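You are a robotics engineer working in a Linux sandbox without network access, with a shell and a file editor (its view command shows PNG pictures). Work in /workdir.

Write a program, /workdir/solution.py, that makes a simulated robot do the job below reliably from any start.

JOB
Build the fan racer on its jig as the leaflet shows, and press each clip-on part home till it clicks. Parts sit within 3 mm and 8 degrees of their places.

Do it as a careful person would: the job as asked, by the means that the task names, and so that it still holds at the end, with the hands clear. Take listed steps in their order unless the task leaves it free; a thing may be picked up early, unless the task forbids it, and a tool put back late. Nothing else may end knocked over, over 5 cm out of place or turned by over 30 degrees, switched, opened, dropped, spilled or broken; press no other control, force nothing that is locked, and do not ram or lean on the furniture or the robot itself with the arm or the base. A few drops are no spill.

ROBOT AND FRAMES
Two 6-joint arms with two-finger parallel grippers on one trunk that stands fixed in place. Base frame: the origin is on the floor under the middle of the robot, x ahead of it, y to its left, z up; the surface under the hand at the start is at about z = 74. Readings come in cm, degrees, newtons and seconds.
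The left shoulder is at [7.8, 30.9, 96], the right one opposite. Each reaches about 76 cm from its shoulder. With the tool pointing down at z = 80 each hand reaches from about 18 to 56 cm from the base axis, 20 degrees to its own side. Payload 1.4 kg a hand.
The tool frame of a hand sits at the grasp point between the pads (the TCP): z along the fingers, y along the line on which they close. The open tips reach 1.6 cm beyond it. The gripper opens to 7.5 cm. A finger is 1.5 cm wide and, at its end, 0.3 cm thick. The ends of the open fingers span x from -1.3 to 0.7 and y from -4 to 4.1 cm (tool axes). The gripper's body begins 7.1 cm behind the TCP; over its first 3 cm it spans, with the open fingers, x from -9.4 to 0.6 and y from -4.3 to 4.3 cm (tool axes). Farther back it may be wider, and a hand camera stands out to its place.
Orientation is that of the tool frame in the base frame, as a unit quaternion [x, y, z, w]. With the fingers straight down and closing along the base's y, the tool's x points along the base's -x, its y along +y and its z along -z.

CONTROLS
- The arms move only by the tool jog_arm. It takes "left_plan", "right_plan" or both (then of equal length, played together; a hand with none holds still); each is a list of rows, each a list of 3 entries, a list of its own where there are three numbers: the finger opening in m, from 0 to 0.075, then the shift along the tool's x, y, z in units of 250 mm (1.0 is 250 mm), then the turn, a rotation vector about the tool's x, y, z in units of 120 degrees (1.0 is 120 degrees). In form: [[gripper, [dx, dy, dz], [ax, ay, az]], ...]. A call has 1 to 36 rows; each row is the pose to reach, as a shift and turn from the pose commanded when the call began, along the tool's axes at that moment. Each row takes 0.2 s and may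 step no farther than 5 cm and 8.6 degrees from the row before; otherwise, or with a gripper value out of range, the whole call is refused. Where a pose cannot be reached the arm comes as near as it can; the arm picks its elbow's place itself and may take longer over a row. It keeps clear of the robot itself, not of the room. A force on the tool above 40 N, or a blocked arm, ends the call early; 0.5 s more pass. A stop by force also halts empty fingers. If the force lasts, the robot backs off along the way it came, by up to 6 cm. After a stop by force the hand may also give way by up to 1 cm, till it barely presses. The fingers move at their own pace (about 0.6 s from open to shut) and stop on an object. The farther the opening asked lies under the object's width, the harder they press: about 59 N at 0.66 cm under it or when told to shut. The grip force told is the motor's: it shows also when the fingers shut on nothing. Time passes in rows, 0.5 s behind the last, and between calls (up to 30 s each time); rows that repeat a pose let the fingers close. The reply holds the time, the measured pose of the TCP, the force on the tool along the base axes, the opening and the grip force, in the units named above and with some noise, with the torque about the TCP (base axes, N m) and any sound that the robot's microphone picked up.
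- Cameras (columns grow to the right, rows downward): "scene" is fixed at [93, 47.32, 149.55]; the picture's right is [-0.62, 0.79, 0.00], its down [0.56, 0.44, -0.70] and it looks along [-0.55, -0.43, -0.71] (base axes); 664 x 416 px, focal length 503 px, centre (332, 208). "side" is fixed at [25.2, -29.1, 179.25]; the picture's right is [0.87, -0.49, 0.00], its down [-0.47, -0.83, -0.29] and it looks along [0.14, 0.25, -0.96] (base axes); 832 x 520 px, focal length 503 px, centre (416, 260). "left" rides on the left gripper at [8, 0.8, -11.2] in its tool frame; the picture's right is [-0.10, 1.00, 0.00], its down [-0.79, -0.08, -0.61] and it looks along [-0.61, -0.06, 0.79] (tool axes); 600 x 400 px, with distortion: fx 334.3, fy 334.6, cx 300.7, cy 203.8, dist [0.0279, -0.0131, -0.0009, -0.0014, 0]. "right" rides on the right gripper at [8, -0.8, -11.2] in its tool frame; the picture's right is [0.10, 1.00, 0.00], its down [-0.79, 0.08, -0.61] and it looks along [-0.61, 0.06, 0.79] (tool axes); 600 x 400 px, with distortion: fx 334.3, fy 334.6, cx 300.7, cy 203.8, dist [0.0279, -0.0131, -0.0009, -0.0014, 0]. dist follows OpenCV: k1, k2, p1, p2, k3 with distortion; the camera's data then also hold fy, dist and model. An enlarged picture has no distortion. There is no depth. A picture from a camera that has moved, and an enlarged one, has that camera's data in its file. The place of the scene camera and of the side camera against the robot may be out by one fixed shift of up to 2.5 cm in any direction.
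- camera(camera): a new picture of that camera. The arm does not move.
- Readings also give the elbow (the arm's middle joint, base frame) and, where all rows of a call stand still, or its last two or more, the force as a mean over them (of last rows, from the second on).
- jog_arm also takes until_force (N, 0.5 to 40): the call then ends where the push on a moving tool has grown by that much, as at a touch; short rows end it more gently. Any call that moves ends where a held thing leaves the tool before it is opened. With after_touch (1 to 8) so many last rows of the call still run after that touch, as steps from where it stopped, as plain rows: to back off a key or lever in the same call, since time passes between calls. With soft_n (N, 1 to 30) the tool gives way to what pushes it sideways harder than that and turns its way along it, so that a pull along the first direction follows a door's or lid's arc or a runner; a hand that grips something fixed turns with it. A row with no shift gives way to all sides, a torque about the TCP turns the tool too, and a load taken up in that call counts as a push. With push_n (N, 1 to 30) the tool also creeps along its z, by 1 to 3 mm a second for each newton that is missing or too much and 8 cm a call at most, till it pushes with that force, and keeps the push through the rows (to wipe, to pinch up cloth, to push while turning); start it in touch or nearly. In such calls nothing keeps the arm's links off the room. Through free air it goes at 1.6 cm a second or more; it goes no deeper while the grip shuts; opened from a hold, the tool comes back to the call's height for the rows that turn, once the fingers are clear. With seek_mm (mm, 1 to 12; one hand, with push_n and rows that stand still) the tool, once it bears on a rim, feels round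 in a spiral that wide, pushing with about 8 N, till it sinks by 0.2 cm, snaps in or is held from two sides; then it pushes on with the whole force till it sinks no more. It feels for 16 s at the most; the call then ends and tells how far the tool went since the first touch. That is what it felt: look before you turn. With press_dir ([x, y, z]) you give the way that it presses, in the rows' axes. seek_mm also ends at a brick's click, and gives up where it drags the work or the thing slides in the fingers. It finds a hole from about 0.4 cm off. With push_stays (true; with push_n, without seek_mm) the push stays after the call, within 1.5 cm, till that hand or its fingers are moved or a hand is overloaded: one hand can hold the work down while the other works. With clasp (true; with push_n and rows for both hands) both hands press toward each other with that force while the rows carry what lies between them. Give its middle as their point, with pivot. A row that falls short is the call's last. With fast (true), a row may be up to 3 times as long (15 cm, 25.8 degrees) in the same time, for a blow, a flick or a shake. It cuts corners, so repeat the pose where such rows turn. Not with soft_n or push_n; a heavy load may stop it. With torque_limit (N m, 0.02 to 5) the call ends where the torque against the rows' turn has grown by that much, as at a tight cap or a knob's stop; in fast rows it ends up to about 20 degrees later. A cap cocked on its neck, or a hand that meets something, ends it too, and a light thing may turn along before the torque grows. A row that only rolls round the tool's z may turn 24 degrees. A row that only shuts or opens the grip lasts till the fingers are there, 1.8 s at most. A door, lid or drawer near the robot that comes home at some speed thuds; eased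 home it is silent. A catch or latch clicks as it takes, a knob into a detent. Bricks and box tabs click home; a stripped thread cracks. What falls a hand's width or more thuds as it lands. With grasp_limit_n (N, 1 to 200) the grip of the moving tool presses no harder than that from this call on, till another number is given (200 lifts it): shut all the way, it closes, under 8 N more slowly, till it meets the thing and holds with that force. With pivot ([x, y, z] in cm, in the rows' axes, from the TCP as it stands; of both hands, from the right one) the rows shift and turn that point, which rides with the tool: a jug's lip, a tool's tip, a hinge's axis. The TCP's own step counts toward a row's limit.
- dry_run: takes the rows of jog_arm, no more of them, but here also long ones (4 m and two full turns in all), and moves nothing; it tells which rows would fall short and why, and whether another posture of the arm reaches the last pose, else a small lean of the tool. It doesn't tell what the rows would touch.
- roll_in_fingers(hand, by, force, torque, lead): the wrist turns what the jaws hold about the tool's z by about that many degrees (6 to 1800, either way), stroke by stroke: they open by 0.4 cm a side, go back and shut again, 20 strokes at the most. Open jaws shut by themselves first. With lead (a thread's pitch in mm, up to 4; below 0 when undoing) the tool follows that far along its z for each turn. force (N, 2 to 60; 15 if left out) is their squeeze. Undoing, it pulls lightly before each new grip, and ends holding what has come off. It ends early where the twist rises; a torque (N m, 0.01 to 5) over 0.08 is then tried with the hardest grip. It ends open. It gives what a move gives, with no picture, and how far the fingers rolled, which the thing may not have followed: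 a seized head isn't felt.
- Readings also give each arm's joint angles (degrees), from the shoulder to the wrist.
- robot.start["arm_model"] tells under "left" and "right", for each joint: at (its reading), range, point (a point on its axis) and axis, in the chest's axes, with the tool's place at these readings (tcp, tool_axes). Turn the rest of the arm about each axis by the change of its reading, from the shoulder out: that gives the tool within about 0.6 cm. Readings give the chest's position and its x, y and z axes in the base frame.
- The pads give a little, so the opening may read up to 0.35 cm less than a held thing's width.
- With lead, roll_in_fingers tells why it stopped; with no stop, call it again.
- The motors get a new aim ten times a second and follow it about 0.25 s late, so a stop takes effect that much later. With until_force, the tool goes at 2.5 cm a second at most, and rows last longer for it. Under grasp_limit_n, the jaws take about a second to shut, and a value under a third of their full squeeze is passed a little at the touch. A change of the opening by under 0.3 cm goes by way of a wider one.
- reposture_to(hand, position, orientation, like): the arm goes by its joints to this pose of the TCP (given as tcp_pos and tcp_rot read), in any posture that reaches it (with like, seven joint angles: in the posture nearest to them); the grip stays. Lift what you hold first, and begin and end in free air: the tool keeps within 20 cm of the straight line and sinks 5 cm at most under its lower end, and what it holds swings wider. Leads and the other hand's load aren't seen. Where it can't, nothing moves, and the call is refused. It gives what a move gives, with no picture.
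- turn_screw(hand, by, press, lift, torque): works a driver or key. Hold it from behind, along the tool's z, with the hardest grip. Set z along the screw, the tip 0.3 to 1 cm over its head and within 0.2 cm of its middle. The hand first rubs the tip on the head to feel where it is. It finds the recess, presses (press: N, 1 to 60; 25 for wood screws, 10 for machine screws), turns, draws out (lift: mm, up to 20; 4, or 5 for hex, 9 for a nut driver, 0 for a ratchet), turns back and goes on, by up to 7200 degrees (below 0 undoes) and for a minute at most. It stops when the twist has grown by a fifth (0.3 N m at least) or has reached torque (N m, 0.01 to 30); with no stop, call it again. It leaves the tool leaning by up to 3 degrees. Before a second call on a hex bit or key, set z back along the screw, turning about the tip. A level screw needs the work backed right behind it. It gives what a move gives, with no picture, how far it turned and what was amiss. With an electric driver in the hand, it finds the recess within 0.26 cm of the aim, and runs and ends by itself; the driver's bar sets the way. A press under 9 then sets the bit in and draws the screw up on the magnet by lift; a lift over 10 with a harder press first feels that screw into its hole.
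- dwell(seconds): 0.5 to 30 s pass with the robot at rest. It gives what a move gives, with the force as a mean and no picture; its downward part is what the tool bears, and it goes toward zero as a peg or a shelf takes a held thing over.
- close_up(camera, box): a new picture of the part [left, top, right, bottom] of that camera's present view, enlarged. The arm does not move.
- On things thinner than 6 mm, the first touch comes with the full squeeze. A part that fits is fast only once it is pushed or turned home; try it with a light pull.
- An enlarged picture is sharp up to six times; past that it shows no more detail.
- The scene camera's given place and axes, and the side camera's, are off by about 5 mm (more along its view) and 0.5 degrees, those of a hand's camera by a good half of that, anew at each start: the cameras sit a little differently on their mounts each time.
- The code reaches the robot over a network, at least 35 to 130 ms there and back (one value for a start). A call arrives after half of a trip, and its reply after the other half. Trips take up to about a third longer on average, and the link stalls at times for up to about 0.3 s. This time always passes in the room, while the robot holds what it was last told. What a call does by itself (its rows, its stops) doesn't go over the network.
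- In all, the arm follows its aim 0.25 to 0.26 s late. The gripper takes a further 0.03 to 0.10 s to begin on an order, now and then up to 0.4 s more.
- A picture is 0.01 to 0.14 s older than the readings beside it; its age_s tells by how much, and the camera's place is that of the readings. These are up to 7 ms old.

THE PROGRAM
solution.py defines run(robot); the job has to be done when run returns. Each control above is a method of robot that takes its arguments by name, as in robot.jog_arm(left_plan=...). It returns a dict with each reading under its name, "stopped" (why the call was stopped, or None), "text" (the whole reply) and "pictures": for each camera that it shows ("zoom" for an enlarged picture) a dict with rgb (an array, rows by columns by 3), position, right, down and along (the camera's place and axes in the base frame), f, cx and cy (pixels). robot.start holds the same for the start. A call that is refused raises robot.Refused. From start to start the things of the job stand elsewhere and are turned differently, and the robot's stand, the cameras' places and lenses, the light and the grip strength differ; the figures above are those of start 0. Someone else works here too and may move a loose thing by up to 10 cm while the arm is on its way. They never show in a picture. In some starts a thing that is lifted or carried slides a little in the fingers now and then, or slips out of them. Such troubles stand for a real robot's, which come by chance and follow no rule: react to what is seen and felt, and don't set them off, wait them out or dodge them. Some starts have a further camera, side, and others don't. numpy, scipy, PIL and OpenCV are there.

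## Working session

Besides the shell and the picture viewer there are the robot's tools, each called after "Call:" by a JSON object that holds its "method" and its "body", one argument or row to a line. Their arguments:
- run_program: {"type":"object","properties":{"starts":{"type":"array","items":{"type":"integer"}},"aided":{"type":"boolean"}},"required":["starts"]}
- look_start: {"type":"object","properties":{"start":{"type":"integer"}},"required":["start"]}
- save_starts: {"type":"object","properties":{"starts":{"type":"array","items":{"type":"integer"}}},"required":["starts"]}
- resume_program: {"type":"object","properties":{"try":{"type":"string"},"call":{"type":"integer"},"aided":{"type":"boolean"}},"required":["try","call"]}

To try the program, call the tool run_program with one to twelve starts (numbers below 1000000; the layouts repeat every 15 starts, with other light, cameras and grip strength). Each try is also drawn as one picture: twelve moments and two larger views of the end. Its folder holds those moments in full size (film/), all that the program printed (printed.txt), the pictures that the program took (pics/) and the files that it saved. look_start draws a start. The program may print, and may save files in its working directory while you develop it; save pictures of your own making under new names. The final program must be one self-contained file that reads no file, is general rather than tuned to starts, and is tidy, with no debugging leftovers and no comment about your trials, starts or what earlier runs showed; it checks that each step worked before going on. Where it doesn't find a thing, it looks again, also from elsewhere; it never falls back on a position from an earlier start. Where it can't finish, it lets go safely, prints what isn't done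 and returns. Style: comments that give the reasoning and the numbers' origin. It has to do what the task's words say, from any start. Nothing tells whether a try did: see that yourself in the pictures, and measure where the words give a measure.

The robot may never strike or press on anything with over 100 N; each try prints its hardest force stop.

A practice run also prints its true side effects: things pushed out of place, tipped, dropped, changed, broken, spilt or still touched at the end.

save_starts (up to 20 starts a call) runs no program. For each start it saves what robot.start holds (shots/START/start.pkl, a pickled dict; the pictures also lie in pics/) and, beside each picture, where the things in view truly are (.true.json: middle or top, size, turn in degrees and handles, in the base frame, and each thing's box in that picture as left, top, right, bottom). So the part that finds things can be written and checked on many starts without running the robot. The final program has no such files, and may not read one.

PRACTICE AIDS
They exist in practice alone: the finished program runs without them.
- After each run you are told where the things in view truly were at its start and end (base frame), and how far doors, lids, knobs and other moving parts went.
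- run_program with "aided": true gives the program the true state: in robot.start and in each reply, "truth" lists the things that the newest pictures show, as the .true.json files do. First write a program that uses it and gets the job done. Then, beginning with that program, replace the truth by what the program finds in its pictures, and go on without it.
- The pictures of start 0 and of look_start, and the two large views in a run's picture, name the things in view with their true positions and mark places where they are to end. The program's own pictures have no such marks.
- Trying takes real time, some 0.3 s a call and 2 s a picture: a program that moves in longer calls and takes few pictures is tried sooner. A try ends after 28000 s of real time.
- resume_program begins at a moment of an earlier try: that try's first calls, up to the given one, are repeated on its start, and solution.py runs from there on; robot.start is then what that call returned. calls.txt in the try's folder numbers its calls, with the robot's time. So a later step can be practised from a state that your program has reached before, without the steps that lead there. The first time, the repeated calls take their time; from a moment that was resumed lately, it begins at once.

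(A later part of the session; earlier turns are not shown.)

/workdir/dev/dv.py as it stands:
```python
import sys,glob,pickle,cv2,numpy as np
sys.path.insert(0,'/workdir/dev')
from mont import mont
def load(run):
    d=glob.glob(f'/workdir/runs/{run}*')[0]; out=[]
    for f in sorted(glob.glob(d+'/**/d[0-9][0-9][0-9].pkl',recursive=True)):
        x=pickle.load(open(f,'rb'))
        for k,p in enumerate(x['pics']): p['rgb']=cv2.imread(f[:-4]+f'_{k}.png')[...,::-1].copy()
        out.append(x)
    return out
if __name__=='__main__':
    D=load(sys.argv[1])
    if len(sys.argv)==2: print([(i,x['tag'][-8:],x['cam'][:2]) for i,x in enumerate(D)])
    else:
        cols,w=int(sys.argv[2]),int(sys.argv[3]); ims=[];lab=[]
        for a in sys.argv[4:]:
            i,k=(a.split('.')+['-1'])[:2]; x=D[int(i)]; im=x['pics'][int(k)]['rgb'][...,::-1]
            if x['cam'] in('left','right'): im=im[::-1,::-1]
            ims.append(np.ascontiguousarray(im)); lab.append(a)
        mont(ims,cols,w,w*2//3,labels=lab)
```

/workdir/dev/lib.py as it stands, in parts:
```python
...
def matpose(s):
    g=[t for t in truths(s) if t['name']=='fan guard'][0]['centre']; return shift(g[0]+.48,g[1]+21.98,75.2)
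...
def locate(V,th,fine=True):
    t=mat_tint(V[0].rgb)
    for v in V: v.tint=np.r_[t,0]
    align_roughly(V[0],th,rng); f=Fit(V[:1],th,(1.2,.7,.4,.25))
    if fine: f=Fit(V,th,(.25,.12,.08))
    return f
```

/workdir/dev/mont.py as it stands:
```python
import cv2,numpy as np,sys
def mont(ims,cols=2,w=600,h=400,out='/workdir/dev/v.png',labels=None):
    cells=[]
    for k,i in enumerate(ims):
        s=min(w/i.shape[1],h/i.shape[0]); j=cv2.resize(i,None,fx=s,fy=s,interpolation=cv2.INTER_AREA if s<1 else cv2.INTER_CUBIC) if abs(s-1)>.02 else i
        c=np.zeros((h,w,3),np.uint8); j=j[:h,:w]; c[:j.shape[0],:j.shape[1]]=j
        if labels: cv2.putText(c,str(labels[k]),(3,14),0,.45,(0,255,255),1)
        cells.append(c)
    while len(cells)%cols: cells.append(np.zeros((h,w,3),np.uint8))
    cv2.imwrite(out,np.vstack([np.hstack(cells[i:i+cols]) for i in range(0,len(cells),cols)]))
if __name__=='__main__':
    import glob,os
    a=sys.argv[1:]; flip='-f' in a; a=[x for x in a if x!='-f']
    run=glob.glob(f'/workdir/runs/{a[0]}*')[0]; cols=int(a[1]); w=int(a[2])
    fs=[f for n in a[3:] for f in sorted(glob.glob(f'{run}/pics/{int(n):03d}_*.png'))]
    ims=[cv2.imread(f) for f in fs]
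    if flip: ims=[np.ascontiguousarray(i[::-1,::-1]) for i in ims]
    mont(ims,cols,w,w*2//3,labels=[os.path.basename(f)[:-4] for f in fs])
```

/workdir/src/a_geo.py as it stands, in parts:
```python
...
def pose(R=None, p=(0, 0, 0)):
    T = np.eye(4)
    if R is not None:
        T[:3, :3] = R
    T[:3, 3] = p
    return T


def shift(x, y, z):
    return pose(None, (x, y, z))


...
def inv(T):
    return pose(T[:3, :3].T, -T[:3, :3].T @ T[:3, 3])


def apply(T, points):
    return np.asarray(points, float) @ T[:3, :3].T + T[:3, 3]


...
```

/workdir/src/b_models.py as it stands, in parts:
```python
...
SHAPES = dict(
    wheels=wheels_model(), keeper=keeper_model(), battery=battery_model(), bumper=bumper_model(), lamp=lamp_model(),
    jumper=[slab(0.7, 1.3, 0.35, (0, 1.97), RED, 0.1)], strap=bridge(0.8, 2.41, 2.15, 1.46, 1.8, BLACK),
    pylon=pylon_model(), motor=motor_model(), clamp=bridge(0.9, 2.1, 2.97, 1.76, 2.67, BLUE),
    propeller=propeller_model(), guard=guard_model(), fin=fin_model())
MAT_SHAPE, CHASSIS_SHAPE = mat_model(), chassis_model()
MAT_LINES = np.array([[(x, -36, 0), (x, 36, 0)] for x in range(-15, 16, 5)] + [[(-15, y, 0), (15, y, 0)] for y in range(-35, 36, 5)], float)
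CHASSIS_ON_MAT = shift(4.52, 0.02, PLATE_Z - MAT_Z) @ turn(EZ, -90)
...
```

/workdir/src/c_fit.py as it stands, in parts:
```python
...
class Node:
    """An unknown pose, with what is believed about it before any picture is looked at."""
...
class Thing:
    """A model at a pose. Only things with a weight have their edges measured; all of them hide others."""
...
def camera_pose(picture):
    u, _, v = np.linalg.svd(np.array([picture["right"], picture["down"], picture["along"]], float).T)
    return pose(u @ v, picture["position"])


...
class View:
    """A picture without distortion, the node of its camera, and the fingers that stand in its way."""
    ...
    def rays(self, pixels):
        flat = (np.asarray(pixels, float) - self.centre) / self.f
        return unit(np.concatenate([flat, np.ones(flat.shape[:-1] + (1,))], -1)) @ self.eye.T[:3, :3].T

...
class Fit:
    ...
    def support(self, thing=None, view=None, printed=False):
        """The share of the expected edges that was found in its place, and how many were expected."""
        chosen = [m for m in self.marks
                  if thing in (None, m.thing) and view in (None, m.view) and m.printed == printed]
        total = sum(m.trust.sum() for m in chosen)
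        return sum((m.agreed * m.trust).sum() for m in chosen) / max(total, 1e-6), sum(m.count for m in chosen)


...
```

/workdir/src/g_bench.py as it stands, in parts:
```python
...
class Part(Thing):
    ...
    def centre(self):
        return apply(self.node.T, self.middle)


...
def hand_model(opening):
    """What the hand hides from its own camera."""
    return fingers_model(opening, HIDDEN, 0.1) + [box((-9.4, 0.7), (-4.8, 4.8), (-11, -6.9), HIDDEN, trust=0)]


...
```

View /workdir/dev/v.png

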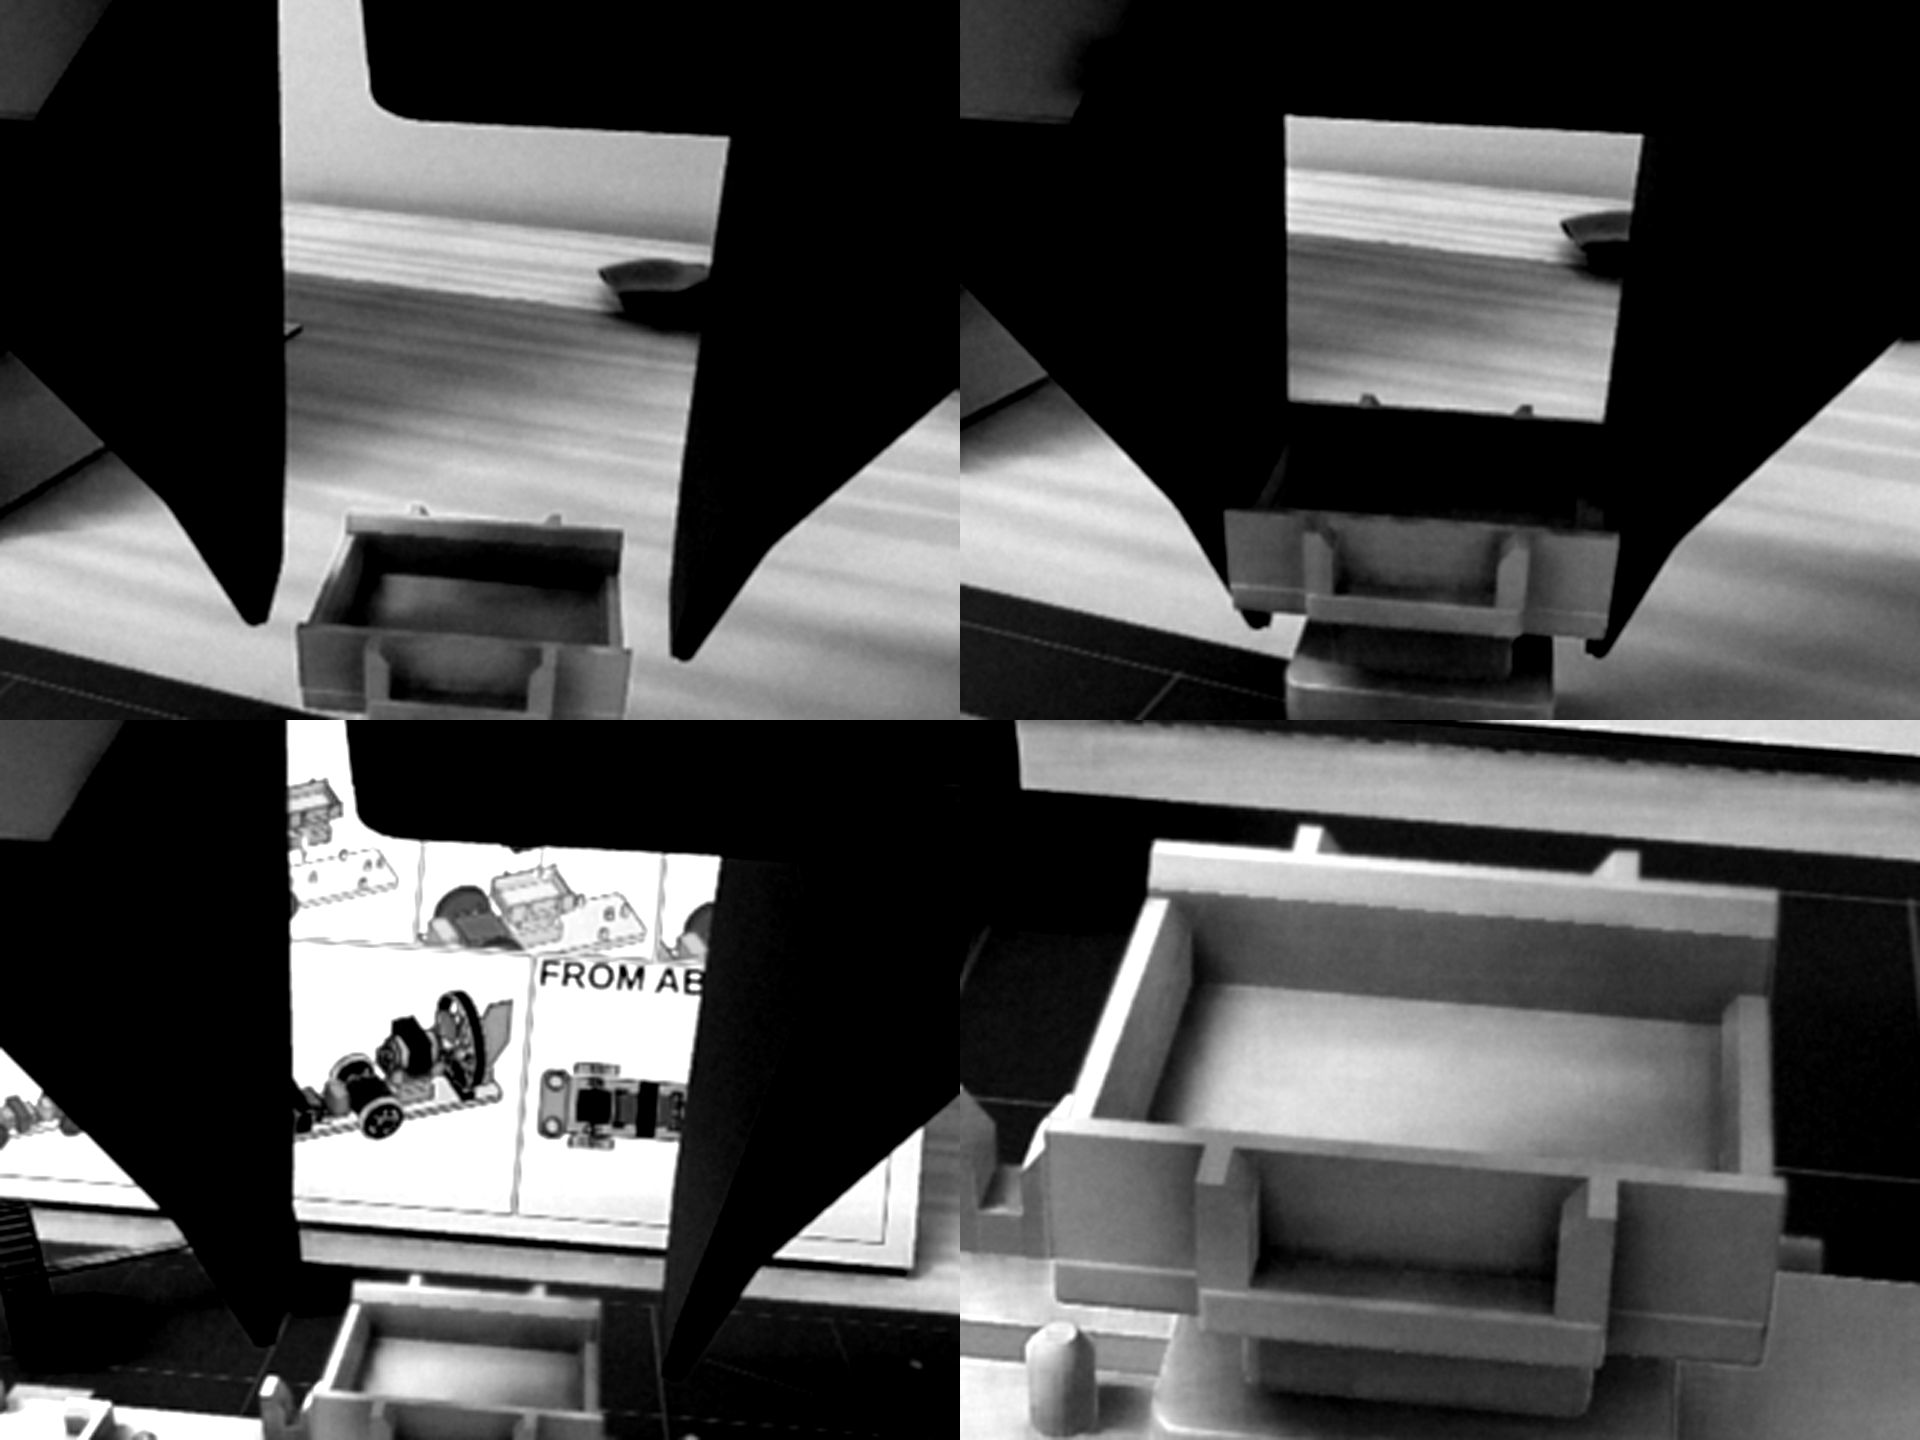

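```bash
cd /workdir
cat runs/018_start12/pics/063_zoom.json; cat > dev/t19.py <<'EOF'
exec(open('/workdir/dev/lib.py').read())
def pic(f):
    p=json.load(open(f[:-4]+'.json')); p['rgb']=cv2.imread(f)[...,::-1].copy(); return p
d='/workdir/runs/018_start12/pics/'
P=[pic(d+'062_zoom.png'),pic(d+'063_zoom.png')]
M=matpose(12); car=M@CHASSIS_ON_MAT
py=Thing(SHAPES['pylon'],Node(car@shift(5.6,0,0),.05,.5))
th=[Thing(MAT_SHAPE,M,lines=MAT_LINES),Thing(CHASSIS_SHAPE,car),py]
eye=Node(camera_pose(P[0]),1.5,4); e=inv(pose(np.array([[.1,1,0],[-.79,.08,-.61],[-.61,.06,.79]]).T,(8,-.8,-11.2)))
V=[View(p,eye,hand=(hand_model(5.7),e)) for p in P]
f=locate(V,th); print(f.support(py),f.support(th[1]))
v=V[1]; T=py.node.T
def un(px,py_,axis,val):
    p=np.array([600-(140+(px-960)/3),400-(20+(py_-720)/3)]); o=apply(inv(T),eye.T[:3,3]); r=v.rays(p)@T[:3,:3]; return o+r*(val-o[axis])/r[axis]
for name,q in dict(top_l=(1155,843),top_r=(1777,890),ch_l=(1149,889),ch_r=(1775,938),floor_l=(1196,985),floor_r=(1722,1025),lw_out=(1147,899),lw_in=(1168,900),lw_ch=(1190,930),rw_out=(1765,997),rw_in=(1740,996),rw_ch=(1724,1012)).items(): print(name,un(*q,1,1.43 if name[:3]!='top' else 1.74))
for name,q in dict(pock_l=(1252,1285),pock_r=(1555,1313),pock_bl=(1200,1325),pock_top_l=(1203,1180),pock_top_l2=(1228,1182),ch=(1248,1225),pock_top_r=(1612,1219),r2=(1590,1218)).items(): print(name,un(*q,1,-2.1))
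EOF
python3 dev/t19.py
```

```text
{"position": [35.91, -1.23, 90.96], "right": [-0.0382, 0.9988, -0.0285], "down": [0.4988, 0.0437, 0.8655], "along": [0.8658, 0.0188, -0.4999], "f": 848.4, "cx": 287.5, "cy": 367.3, "age_s": 0.03}(np.float64(0.5557539936881116), 586) (np.float64(0.6464434925374255), 620)
top_l [-2.254  1.74   4.068]
top_r [2.266 1.74  4.092]
ch_l [-2.241  1.43   3.866]
ch_r [2.267 1.43  3.881]
floor_l [-1.908  1.43   3.066]
floor_r [1.959 1.43  3.098]
lw_out [-2.257  1.43   3.78 ]
lw_in [-2.104  1.43   3.786]
lw_ch [-1.946  1.43   3.543]
rw_out [2.245 1.43  3.372]
rw_in [2.065 1.43  3.363]
rw_ch [1.963 1.43  3.213]
pock_l [-0.915 -2.1    3.333]
pock_r [ 0.933 -2.1    3.326]
pock_bl [-1.238 -2.1    2.979]
pock_top_l [-1.207 -2.1    4.105]
pock_top_l2 [-1.058 -2.1    4.106]
ch [-0.938 -2.1    3.795]
pock_top_r [ 1.227 -2.1    4.08 ]
r2 [ 1.097 -2.1    4.073]
```

```bash
cd /workdir; ls; wc -l src/*.py dev/*.py
```

```text
__pycache__
dev
pics
runs
shots
solution.py
src
start0
   180 src/a_geo.py
   174 src/b_models.py
    47 src/b_parts.py
   351 src/c_fit.py
   246 src/d_arm.py
   250 src/e_plan.py
   170 src/g_bench.py
    90 src/h_job.py
    70 dev/base.py
    19 dev/camerr.py
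    42 dev/dbg.py
    20 dev/dv.py
    21 dev/e1.py
    33 dev/e2.py
    13 dev/fitkin.py
    42 dev/kin.py
    34 dev/kin0.py
    62 dev/lib.py
    18 dev/mont.py
    13 dev/plot.py
   120 dev/pm.py
    32 dev/rect.py
    37 dev/sf.py
    14 dev/sheet.py
    15 dev/stitch.py
    10 dev/t1.py
    13 dev/t10.py
    10 dev/t11.py
    18 dev/t12.py
     7 dev/t13.py
    10 dev/t14.py
    20 dev/t15.py
    17 dev/t16.py
    17 dev/t17.py
    16 dev/t18.py
    16 dev/t19.py
    28 dev/t2.py
    49 dev/t3.py
    28 dev/t4.py
    11 dev/t5.py
    10 dev/t6.py
    27 dev/t7.py
    30 dev/t8.py
    19 dev/t9.py
    12 dev/truths.py
     7 dev/w.py
    22 dev/x1.py
    50 dev/x2.py
    31 dev/x3.py
    65 dev/x4.py
    23 dev/x5.py
    62 dev/x6.py
    61 dev/x7.py
  2802 total
```

```bash
cd /workdir; cat src/a_geo.py src/b_models.py
```

```text
import time
from functools import cached_property, lru_cache
from itertools import product

import cv2
import numpy as np
from scipy.spatial import ConvexHull
from scipy.spatial.transform import Rotation

# ---------------------------------------------------------------------------------------------
# Geometry. Lengths are in cm, poses are 4 x 4 matrices.
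# ---------------------------------------------------------------------------------------------
EX, EY, EZ = np.eye(3)
rad, deg = np.radians, np.degrees
norm = np.linalg.norm


def unit(v):
    v = np.asarray(v, float)
    return v / np.maximum(norm(v, axis=-1, keepdims=True), 1e-12)


def rotv(v):
    """The rotation matrix of a rotation vector (radians)."""
    return cv2.Rodrigues(np.asarray(v, float))[0]


def logr(R):
    """The rotation vector of a rotation matrix."""
    return Rotation.from_matrix(R[:3, :3]).as_rotvec()


def pose(R=None, p=(0, 0, 0)):
    T = np.eye(4)
    if R is not None:
        T[:3, :3] = R
    T[:3, 3] = p
    return T


def shift(x, y, z):
    return pose(None, (x, y, z))


def turn(axis, degrees):
    return pose(rotv(unit(axis) * rad(degrees)))


def inv(T):
    return pose(T[:3, :3].T, -T[:3, :3].T @ T[:3, 3])


def apply(T, points):
    return np.asarray(points, float) @ T[:3, :3].T + T[:3, 3]


def moved(T, v):
    """T shifted by v along the outer axes."""
    return pose(T[:3, :3], T[:3, 3] + v)


def nudged(T, twist):
    """T turned about its own origin by twist[:3] and shifted by twist[3:], in the outer axes."""
    return pose(rotv(twist[:3]) @ T[:3, :3], T[:3, 3] + twist[3:])


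def gap(A, B):
    """The twist that nudges B to A."""
    return np.r_[logr(A[:3, :3] @ B[:3, :3].T), A[:3, 3] - B[:3, 3]]


def apart(A, B):
    """How far two poses differ, in cm and degrees."""
    g = gap(A, B)
    return norm(g[3:]), deg(norm(g[:3]))


def skew(v):
    return np.array([[0, -v[2], v[1]], [v[2], 0, -v[0]], [-v[1], v[0], 0]])


def aligning(a, b):
    """The least rotation that takes the direction a to the direction b."""
    c = np.cross(a, b)
    if norm(c) < 1e-9 and np.dot(a, b) < 0:
        return rotv(unit(np.cross(a, [0.31, 0.55, 0.77])) * np.pi)
    return rotv(unit(c) * np.arctan2(norm(c), np.dot(a, b)))


class Piece:
    """A convex solid of one paint: the hull of some points, grown by a rounding radius. A smooth one
    stands for a curved surface and shows no creases."""

    def __init__(self, points, paint, rounding=0.0, trust=1.0, smooth=False):
        points = np.asarray(points, float)
        hull = ConvexHull(points)
        same = np.abs(hull.equations[:, None] - hull.equations[None]).max(2) < 1e-5
        firsts, face = np.unique(same.argmax(1), return_inverse=True)
        self.normals = hull.equations[firsts, :3]
        self.levels = rounding - hull.equations[firsts, 3]
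        edges = [(*np.delete(hull.simplices[i], k), face[i], face[j])
                 for i, others in enumerate(hull.neighbors) for k, j in enumerate(others)
                 if i < j and face[i] != face[j]]
        edges = np.array(edges)
        self.ends = points[edges[:, :2]]
        self.sides = edges[:, 2:]
        self.corners = points[hull.vertices]
        self.middle = (self.corners.min(0) + self.corners.max(0)) / 2
        self.radius = norm(self.corners - self.middle, axis=1).max() + 1.8 * rounding
        self.paint, self.rounding, self.trust, self.smooth = paint, rounding, trust, smooth


def box(xs, ys, zs, paint, rounding=0.0, trust=1.0):
    spans = [(min(s) + rounding, max(s) - rounding) for s in (xs, ys, zs)]
    return Piece(list(product(*spans)), paint, rounding, trust)


def slab(half_x, half_y, corner, zs, paint, rounding=0.0, at=(0, 0), facets=3):
    """An upright block whose plan has round corners."""
    arc = rad(np.linspace(0, 90, facets + 1))
    plan = [(sx * (half_x - corner + (corner - rounding) * np.cos(a)) + at[0],
             sy * (half_y - corner + (corner - rounding) * np.sin(a)) + at[1])
            for a in arc for sx in (-1, 1) for sy in (-1, 1)]
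    return Piece([(x, y, z) for x, y in plan for z in (zs[0] + rounding, zs[1] - rounding)], paint, rounding)


def lathe(profile, axis, at, paint, facets=20, trust=1.0, smooth=False):
    """A convex solid of revolution from (height, radius) pairs along the axis with that number."""
    arc = np.arange(facets) * 2 * np.pi / facets
    fair = 2 / (1 + np.cos(np.pi / facets))     # so that the facets lie as far in as the corners lie out
    points = [(h, r * fair * np.cos(a), r * fair * np.sin(a)) for h, r in profile for a in arc]
    return Piece(np.roll(points, axis, axis=1) + at, paint, trust=trust, smooth=smooth)


def prism(outline, axis, span, paint, rounding=0.0, trust=1.0):
    """An outline in the two other axes (in their natural order), drawn out along the axis with that number."""
    return Piece([np.insert(np.array(p, float), axis, h) for p in outline for h in span], paint, rounding, trust)


def cast(origin, rays, solids):
    """What each ray meets first among solids, a list of (pieces, pose): its range, the solid's
    number (-1 for none), the piece's paint and the normal there."""
    n = len(rays)
    reach, who = np.full(n, 1e4), np.full(n, -1)
    paint, normal = np.full(n, -1), np.zeros((n, 3))
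    for number, (pieces, T) in enumerate(solids):
        o, d = (origin - T[:3, 3]) @ T[:3, :3], rays @ T[:3, :3]
        to = np.array([p.middle for p in pieces]) - o
        clear = (to ** 2).sum(1) - np.array([p.radius for p in pieces]) ** 2
        near = (d @ to.T > np.sqrt(np.maximum(clear, 0))) | (clear < 0)
        for k in np.flatnonzero(near.any(0)):
            piece, which = pieces[k], np.flatnonzero(near[:, k])
            slope = d[which] @ piece.normals.T
            t = (piece.levels - piece.normals @ o) / np.where(np.abs(slope) < 1e-9, 1e-9, slope)
            entry = np.where(slope < 0, t, -1e9)
            face, first = entry.argmax(1), entry.max(1)
            hit = (first < np.where(slope < 0, 1e9, t).min(1)) & (first > 0) & (first < reach[which])
            which = which[hit]
            reach[which], who[which], paint[which] = first[hit], number, piece.paint
            normal[which] = piece.normals[face[hit]] @ T[:3, :3].T
    return reach, who, paint, normal


def skyline(pieces, T, xs, ys):
    """The height of the top of some pieces at the pose T over a grid; -inf beside them."""
    top = np.full((len(xs), len(ys)), -np.inf, np.float32)
    for piece in pieces:
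        corners, normals = apply(T, piece.corners), piece.normals @ T[:3, :3].T
        rows, columns = (slice(*np.searchsorted(line, (c.min() - piece.rounding, c.max() + piece.rounding)))
                         for line, c in zip((xs, ys), corners.T))
        room = piece.levels + normals @ T[:3, 3] - xs[rows, None, None] * normals[:, 0] - ys[columns, None] * normals[:, 1]
        upward = normals[:, 2] > -1e-6
        heights = room / np.where(upward, np.maximum(normals[:, 2], 1e-6), normals[:, 2])
        high, low = heights[..., upward].min(-1), heights[..., ~upward].max(-1)
        top[rows, columns] = np.maximum(top[rows, columns], np.where(low <= high, high, -np.inf))
    return top


def corners_of(pieces):
    return np.vstack([p.corners + p.rounding * np.sign(p.corners - p.middle) for p in pieces])

# ---------------------------------------------------------------------------------------------
# Models
# ---------------------------------------------------------------------------------------------
# Each paint's usual tone in the pictures (log red/green, log blue/green, log brightness), and how much
# each of the three varies with light and shade.
PAINTS = dict(
    MAT=((-0.23, -0.19, 4.32), (0.05, 0.04, 0.35)), WOOD=((0.17, -0.29, 4.86), (0.07, 0.09, 0.4)),
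    BOARD=((0.25, -0.38, 4.1), (0.07, 0.07, 0.6)), WHITE=((0.05, -0.08, 5.05), (0.05, 0.05, 0.4)),
    LABEL=((0.08, -0.16, 5.1), (0.05, 0.05, 0.4)), COPPER=((0.54, -0.46, 4.3), (0.1, 0.1, 0.4)),
    BRASS=((0.2, -0.45, 4.5), (0.07, 0.12, 0.4)), BLACK=((0.0, -0.04, 3.7), (0.07, 0.06, 0.55)),
    BLUE=((-0.43, 0.38, 4.3), (0.12, 0.07, 0.5)), ORANGE=((0.66, -0.76, 4.3), (0.1, 0.17, 0.4)),
    RED=((1.02, -0.16, 4.0), (0.17, 0.08, 0.5)), YELLOW=((0.21, -1.18, 4.66), (0.05, 0.2, 0.35)),
    PINK=((0.49, 0.07, 5.0), (0.1, 0.05, 0.35)), STEEL=((-0.02, -0.06, 4.6), (0.09, 0.09, 0.55)),
    CHROME=((-0.2, -0.2, 4.05), (0.18, 0.1, 0.5)), PRINT=((-0.28, 0.22, 4.4), (0.26, 0.2, 0.5)),
    HIDDEN=((0.03, -0.07, 3.8), (0.07, 0.07, 0.55)), ROOM=((0.05, -0.08, 4.6), (0.25, 0.25, 0.9)))
(MAT, WOOD, BOARD, WHITE, LABEL, COPPER, BRASS, BLACK, BLUE, ORANGE, RED, YELLOW, PINK, STEEL, CHROME, PRINT,
 HIDDEN, ROOM) = range(len(PAINTS))
TONES, PLAY = np.array(list(PAINTS.values())).swapaxes(0, 1)

# All sizes below were measured by fitting these shapes to close views of the kit. A part's frame is the
# one it has on the car: x toward the rear, z up, the origin in the middle of its underside.
BOTH = (-1, 1)
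TABLE_Z, MAT_Z, PLATE_Z = 74.0, 75.2, 76.6
MAT_HALF = np.array([15.95, 36.9])
AXLES = (-9.0, 2.0)
WHEEL, MOTOR_RADIUS, GUARD_MIDDLE = 1.86, 1.38, 4.39


def peg(x, y, paint=WHITE, z=0.0, tall=0.8):
    return lathe([(z, 0.245), (z + tall - 0.18, 0.245), (z + tall, 0.12)], 2, (x, y, 0), paint, 12)


def wall(inner, out, thick, tall, axis, span, paint, lip=0.17, slope=0.23):
    """An upright wall whose inner top edge is chamfered; out is 1 or -1, tall its two heights."""
    foot, top = tall
    section = ((0, foot), (thick, foot), (thick, top), (thick - lip, top), (0, top - slope))
    return prism([(inner + out * u, z) for u, z in section], axis, span, paint)


def mat_model():
    """The mat with its label and rails on the table. The origin is the middle of its top."""
    xs, ys = np.outer(MAT_HALF, BOTH)
    pieces = [box(xs, ys, (-0.03, 0), MAT), box(xs, ys, (-1.2, -0.03), BOARD, trust=0),
              box((-15.54, -13.55), (-7.45, 7.45), (-0.02, 0.005), LABEL),
              box((-19, 70), (-75, 60), (-3, -1.2), WOOD, trust=0)]
    return pieces + [box((4.74, 12.3), (y - 0.21, y + 0.21), (0, 0.37), BOARD, trust=0.5) for y in (21.21, 23.73, 29.74, 32.28)]


def chassis_model():
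    """The chassis on its jig. The origin is the middle of the plate's top."""
    pieces = [slab(13.42, 2.41, 0.53, (-0.58, 0), WHITE, 0.04), box((-14, 14), (-2.4, 2.4), (-1.4, -0.58), BOARD, trust=0.3)]
    pieces += [peg(x, 0) for x in (4.6, 6.6, 11.5, 12.55)]
    for s in BOTH:
        pieces.append(box((s * 13.45, s * 14.02), (-1.61, 1.61), (-0.58, -0.17), BOARD, 0.03, 0.5))
        pieces += [box((x - 0.9, x + 0.9), (s * 2.44, s * 3.0), (-1.4, -0.17), BOARD, 0.03, 0.5) for x in (-3.7, 7.8)]
        pieces += [peg(-12.4, s * 0.9), peg(-4.5, s * 1.93), peg(-0.7, s * 0.7, BRASS), peg(10, s * 2.0)]
        pieces.append(box((-2.03, 4.39), (s * 0.51, s * 0.89), (-0.1, 0.005), COPPER))
        for a in AXLES:
            pieces += [peg(a + s * 0.9, 0), box((a - 0.18, a + 0.18), (s * 1.7, s * 2.31), (0, 0.44), WHITE)]
            pieces += [wall(a + t * 0.18, t, 0.48, (0, 1.2), 1, (s * 1.7, s * 2.31), WHITE, 0.23, 0.36) for t in BOTH]
        end = -4.525 + s * 2.475     # the battery's bay
        pieces.append(wall(end, s, 0.31, (0, 0.7), 1, (-1.35, 1.35), WHITE))
        pieces += [wall(t * 1.35, t, 0.31, (0, 0.7), 0, (end + s * 0.31, end - s * 0.6), WHITE) for t in BOTH]
    return pieces


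def wheels_model():
    """Its origin is the middle of the axle."""
    tyres = [lathe([(s * 2.61, WHEEL), (s * 3.47, WHEEL)], 1, (0, 0, 0), BLACK, 24) for s in BOTH]
    return tyres + [lathe([(-2.61, 0.15), (2.61, 0.15)], 1, (0, 0, 0), STEEL, 10)]


def battery_model():
    top, inside = (1.56, 1.684), (-1.29, 1.29)
    return [box((-2.43, 2.11), (-1.32, 1.32), (0, 1.68), PRINT, 0.1),
            box((-2.4, -1.11), inside, top, WHITE, 0.05), box((1.67, 2.08), inside, top, WHITE, 0.05),
            box((2, 2.114), (-1.22, 1.22), (0.1, 1.58), BLACK, trust=0),
            box((-2.434, -2.3), (-1.22, 1.22), (0.1, 1.58), CHROME, trust=0),
            *(lathe([(2.11, r), (2.44, r)], 0, (0, y, 0.84), STEEL, 8, 0.2) for y, r in ((-0.65, 0.27), (0.65, 0.37)))]


def bridge(half_x, half_y, tall, inner, under, paint):
    """A bar on two legs."""
    xs = (-half_x, half_x)
    legs = [box(xs, (s * inner, s * half_y), (0, under + 0.1), paint, 0.05) for s in BOTH]
    return [box(xs, (-half_y, half_y), (under, tall), paint, 0.05)] + legs


def keeper_model():
    legs = [box((s * 0.25, s * 1.395), (-1.4, 1.4), (0, 0.95), BLUE, 0.06) for s in BOTH]
    return [box((-1.395, 1.395), (-1.4, 1.4), (0.85, 1.49), BLUE, 0.06)] + legs


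def bumper_model():
    return [slab(1.2, 2.89, 0.82, (0, 1.25), ORANGE, 0.06)] + [peg(0, s * 1.9, ORANGE, 1.25, 0.75) for s in BOTH]


def lamp_model():
    dome = [(0.95, 0.71), (1.26, 0.7), (1.6, 0.59), (1.78, 0.33)]
    return [lathe([(0, 0.75), (0.95, 0.75)], 2, (0, 0, 0), CHROME), lathe(dome, 2, (0, 0, 0), YELLOW, smooth=True)]


def pylon_model():
    pieces = [slab(1.8, 1.29, 0.25, (0, 1.15), ORANGE, 0.06, facets=2),
              box((-1.17, 1.17), (-0.84, 0.84), (1.05, 2.7), ORANGE, 0.08), box((-2.26, 2.26), (-1.74, 1.74), (2.63, 3.0), ORANGE)]
    for s in BOTH:
        pieces += [wall(s * 1.43, s, 0.31, (3.0, 4.0), 0, (-2.26, 2.26), ORANGE),
                   wall(s * 1.95, s, 0.31, (3.0, 3.55), 1, (-1.43, 1.43), ORANGE),
                   box((-1.25, 1.25), (s * 1.74, s * 2.1), (2.75, 3.05), ORANGE, trust=0.3)]
        pieces += [wall(t * 0.93, t, 0.32, (3.05, 4.0), 1, (s * 1.74, s * 2.1), ORANGE, 0.1) for t in BOTH]
    return pieces


def motor_model():
    """Its origin is the middle of the can; the shaft points along x."""
    r, at = MOTOR_RADIUS, (0, 0, 0)
    return [lathe([(-1.885, r - 0.06), (-1.825, r), (1.825, r), (1.885, r - 0.06)], 0, at, STEEL, 24),
            lathe([(-2.16, 0.49), (2.14, 0.49)], 0, at, STEEL, 12), lathe([(2.14, 0.115), (3.3, 0.115)], 0, at, STEEL, 10)]


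def propeller_model():
    """Its z runs along the hub, from the mouth of the hole to the nose. A station of a blade is its
    radius, its two edges and their heights."""
    stations = ((0.4, 0.5, -0.4, 0.88, 0.2), (1.0, 1.04, -0.77, 0.9, 0.12), (1.6, 1.3, -0.96, 0.89, 0.12),
                (2.2, 1.35, -1.0, 0.87, 0.14), (2.8, 1.16, -0.8, 0.79, 0.2), (3.39, 0.7, -0.23, 0.65, 0.38))
    rims = np.array([[(r, y, z + skin) for y, z in ((a, za), (b, zb)) for skin in (-0.03, 0.03)] for r, a, b, za, zb in stations])
    blades = [Piece(apply(turn(EZ, angle), rims[k:k + 2].reshape(-1, 3)), PINK, smooth=True)
              for angle in (63.3, 183.3, 303.3) for k in range(len(rims) - 1)]
    return [lathe([(0, 0.6), (0.9, 0.56), (1.0, 0.45)], 2, (0, 0, 0), PINK, 14)] + blades


def guard_model():
    """The spokes lie in its rear face."""
    def ring(radii, xs, count, trust):
        fair, step = 2 / (1 + np.cos(np.pi / count)), 2 * np.pi / count
        return [prism([(fair * r * np.sin(a), GUARD_MIDDLE - fair * r * np.cos(a)) for r in radii for a in (k * step, (k + 1) * step)],
                      0, xs, BLACK, trust=trust) for k in range(count)]

    rear = (0.3, 0.59)
    spoke = np.array([(0, r, w) for r in (0.95, 3.72) for w in (-0.09, 0.09)])
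    spokes = [prism(apply(turn(EX, 60 * k), spoke)[:, 1:] + (0, GUARD_MIDDLE), 0, rear, BLACK, trust=0.3) for k in range(6)]
    rings = ring((3.71, 3.97), (-0.59, 0.59), 24, 1) + ring((2.15, 2.33), rear, 12, 0.2) + ring((0.72, 0.96), rear, 8, 0.2)
    return [box((-0.59, 0.59), (-2.41, 2.41), (0, 1.07), BLACK, 0.04)] + rings + spokes


def fin_model():
    blade = [(-0.9, 1.1), (0.9, 1.1), (2.38, 3.4), (2.38, 7.25), (0.35, 7.25), (-0.9, 4.37)]
    return [slab(1.06, 0.8, 0.32, (0, 1.15), ORANGE, 0.06, facets=2), prism(blade, 1, (-0.1, 0.1), ORANGE)]


SHAPES = dict(
    wheels=wheels_model(), keeper=keeper_model(), battery=battery_model(), bumper=bumper_model(), lamp=lamp_model(),
    jumper=[slab(0.7, 1.3, 0.35, (0, 1.97), RED, 0.1)], strap=bridge(0.8, 2.41, 2.15, 1.46, 1.8, BLACK),
    pylon=pylon_model(), motor=motor_model(), clamp=bridge(0.9, 2.1, 2.97, 1.76, 2.67, BLUE),
    propeller=propeller_model(), guard=guard_model(), fin=fin_model())
MAT_SHAPE, CHASSIS_SHAPE = mat_model(), chassis_model()
MAT_LINES = np.array([[(x, -36, 0), (x, 36, 0)] for x in range(-15, 16, 5)] + [[(-15, y, 0), (15, y, 0)] for y in range(-35, 36, 5)], float)
CHASSIS_ON_MAT = shift(4.52, 0.02, PLATE_Z - MAT_Z) @ turn(EZ, -90)
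MOTOR_ON_MAT = shift(10.0, -30.37, MOTOR_RADIUS) @ turn(EZ, -90)
PROPELLER_ON_MAT = shift(0.5, -30.47, 1.0) @ turn(EZ, -90)
GUARD_ON_MAT = shift(-0.48, -21.98, 0) @ turn(EZ, -90)

# A finger's sections from its tip back: z, the x of its slanting edge, and how far its inner and its
# outer face lie outside the opening. Its straight edge is at x = 0.6.
TIP = 1.6
FINGER = np.array([(TIP, -0.58, 0.01, 0.31), (-1.08, -3.0, 0.09, 0.78), (-5, -6.7, 0.45, 2.38), (-7.2, -9.4, 0.6, 2.9)])


def fingers_model(opening, paint, grown=0.0):
    r = 0.06
    sections = [[(x, opening / 2 + y, min(z, TIP - r)) for x in (back + r, 0.6 - r) for y in (inner + r, outer - r)]
                for z, back, inner, outer in FINGER]
    return [Piece(np.vstack(sections[k:k + 2]) * (1, s, 1), paint, r + grown, trust=k < 2, smooth=True) for s in BOTH for k in range(3)]
```

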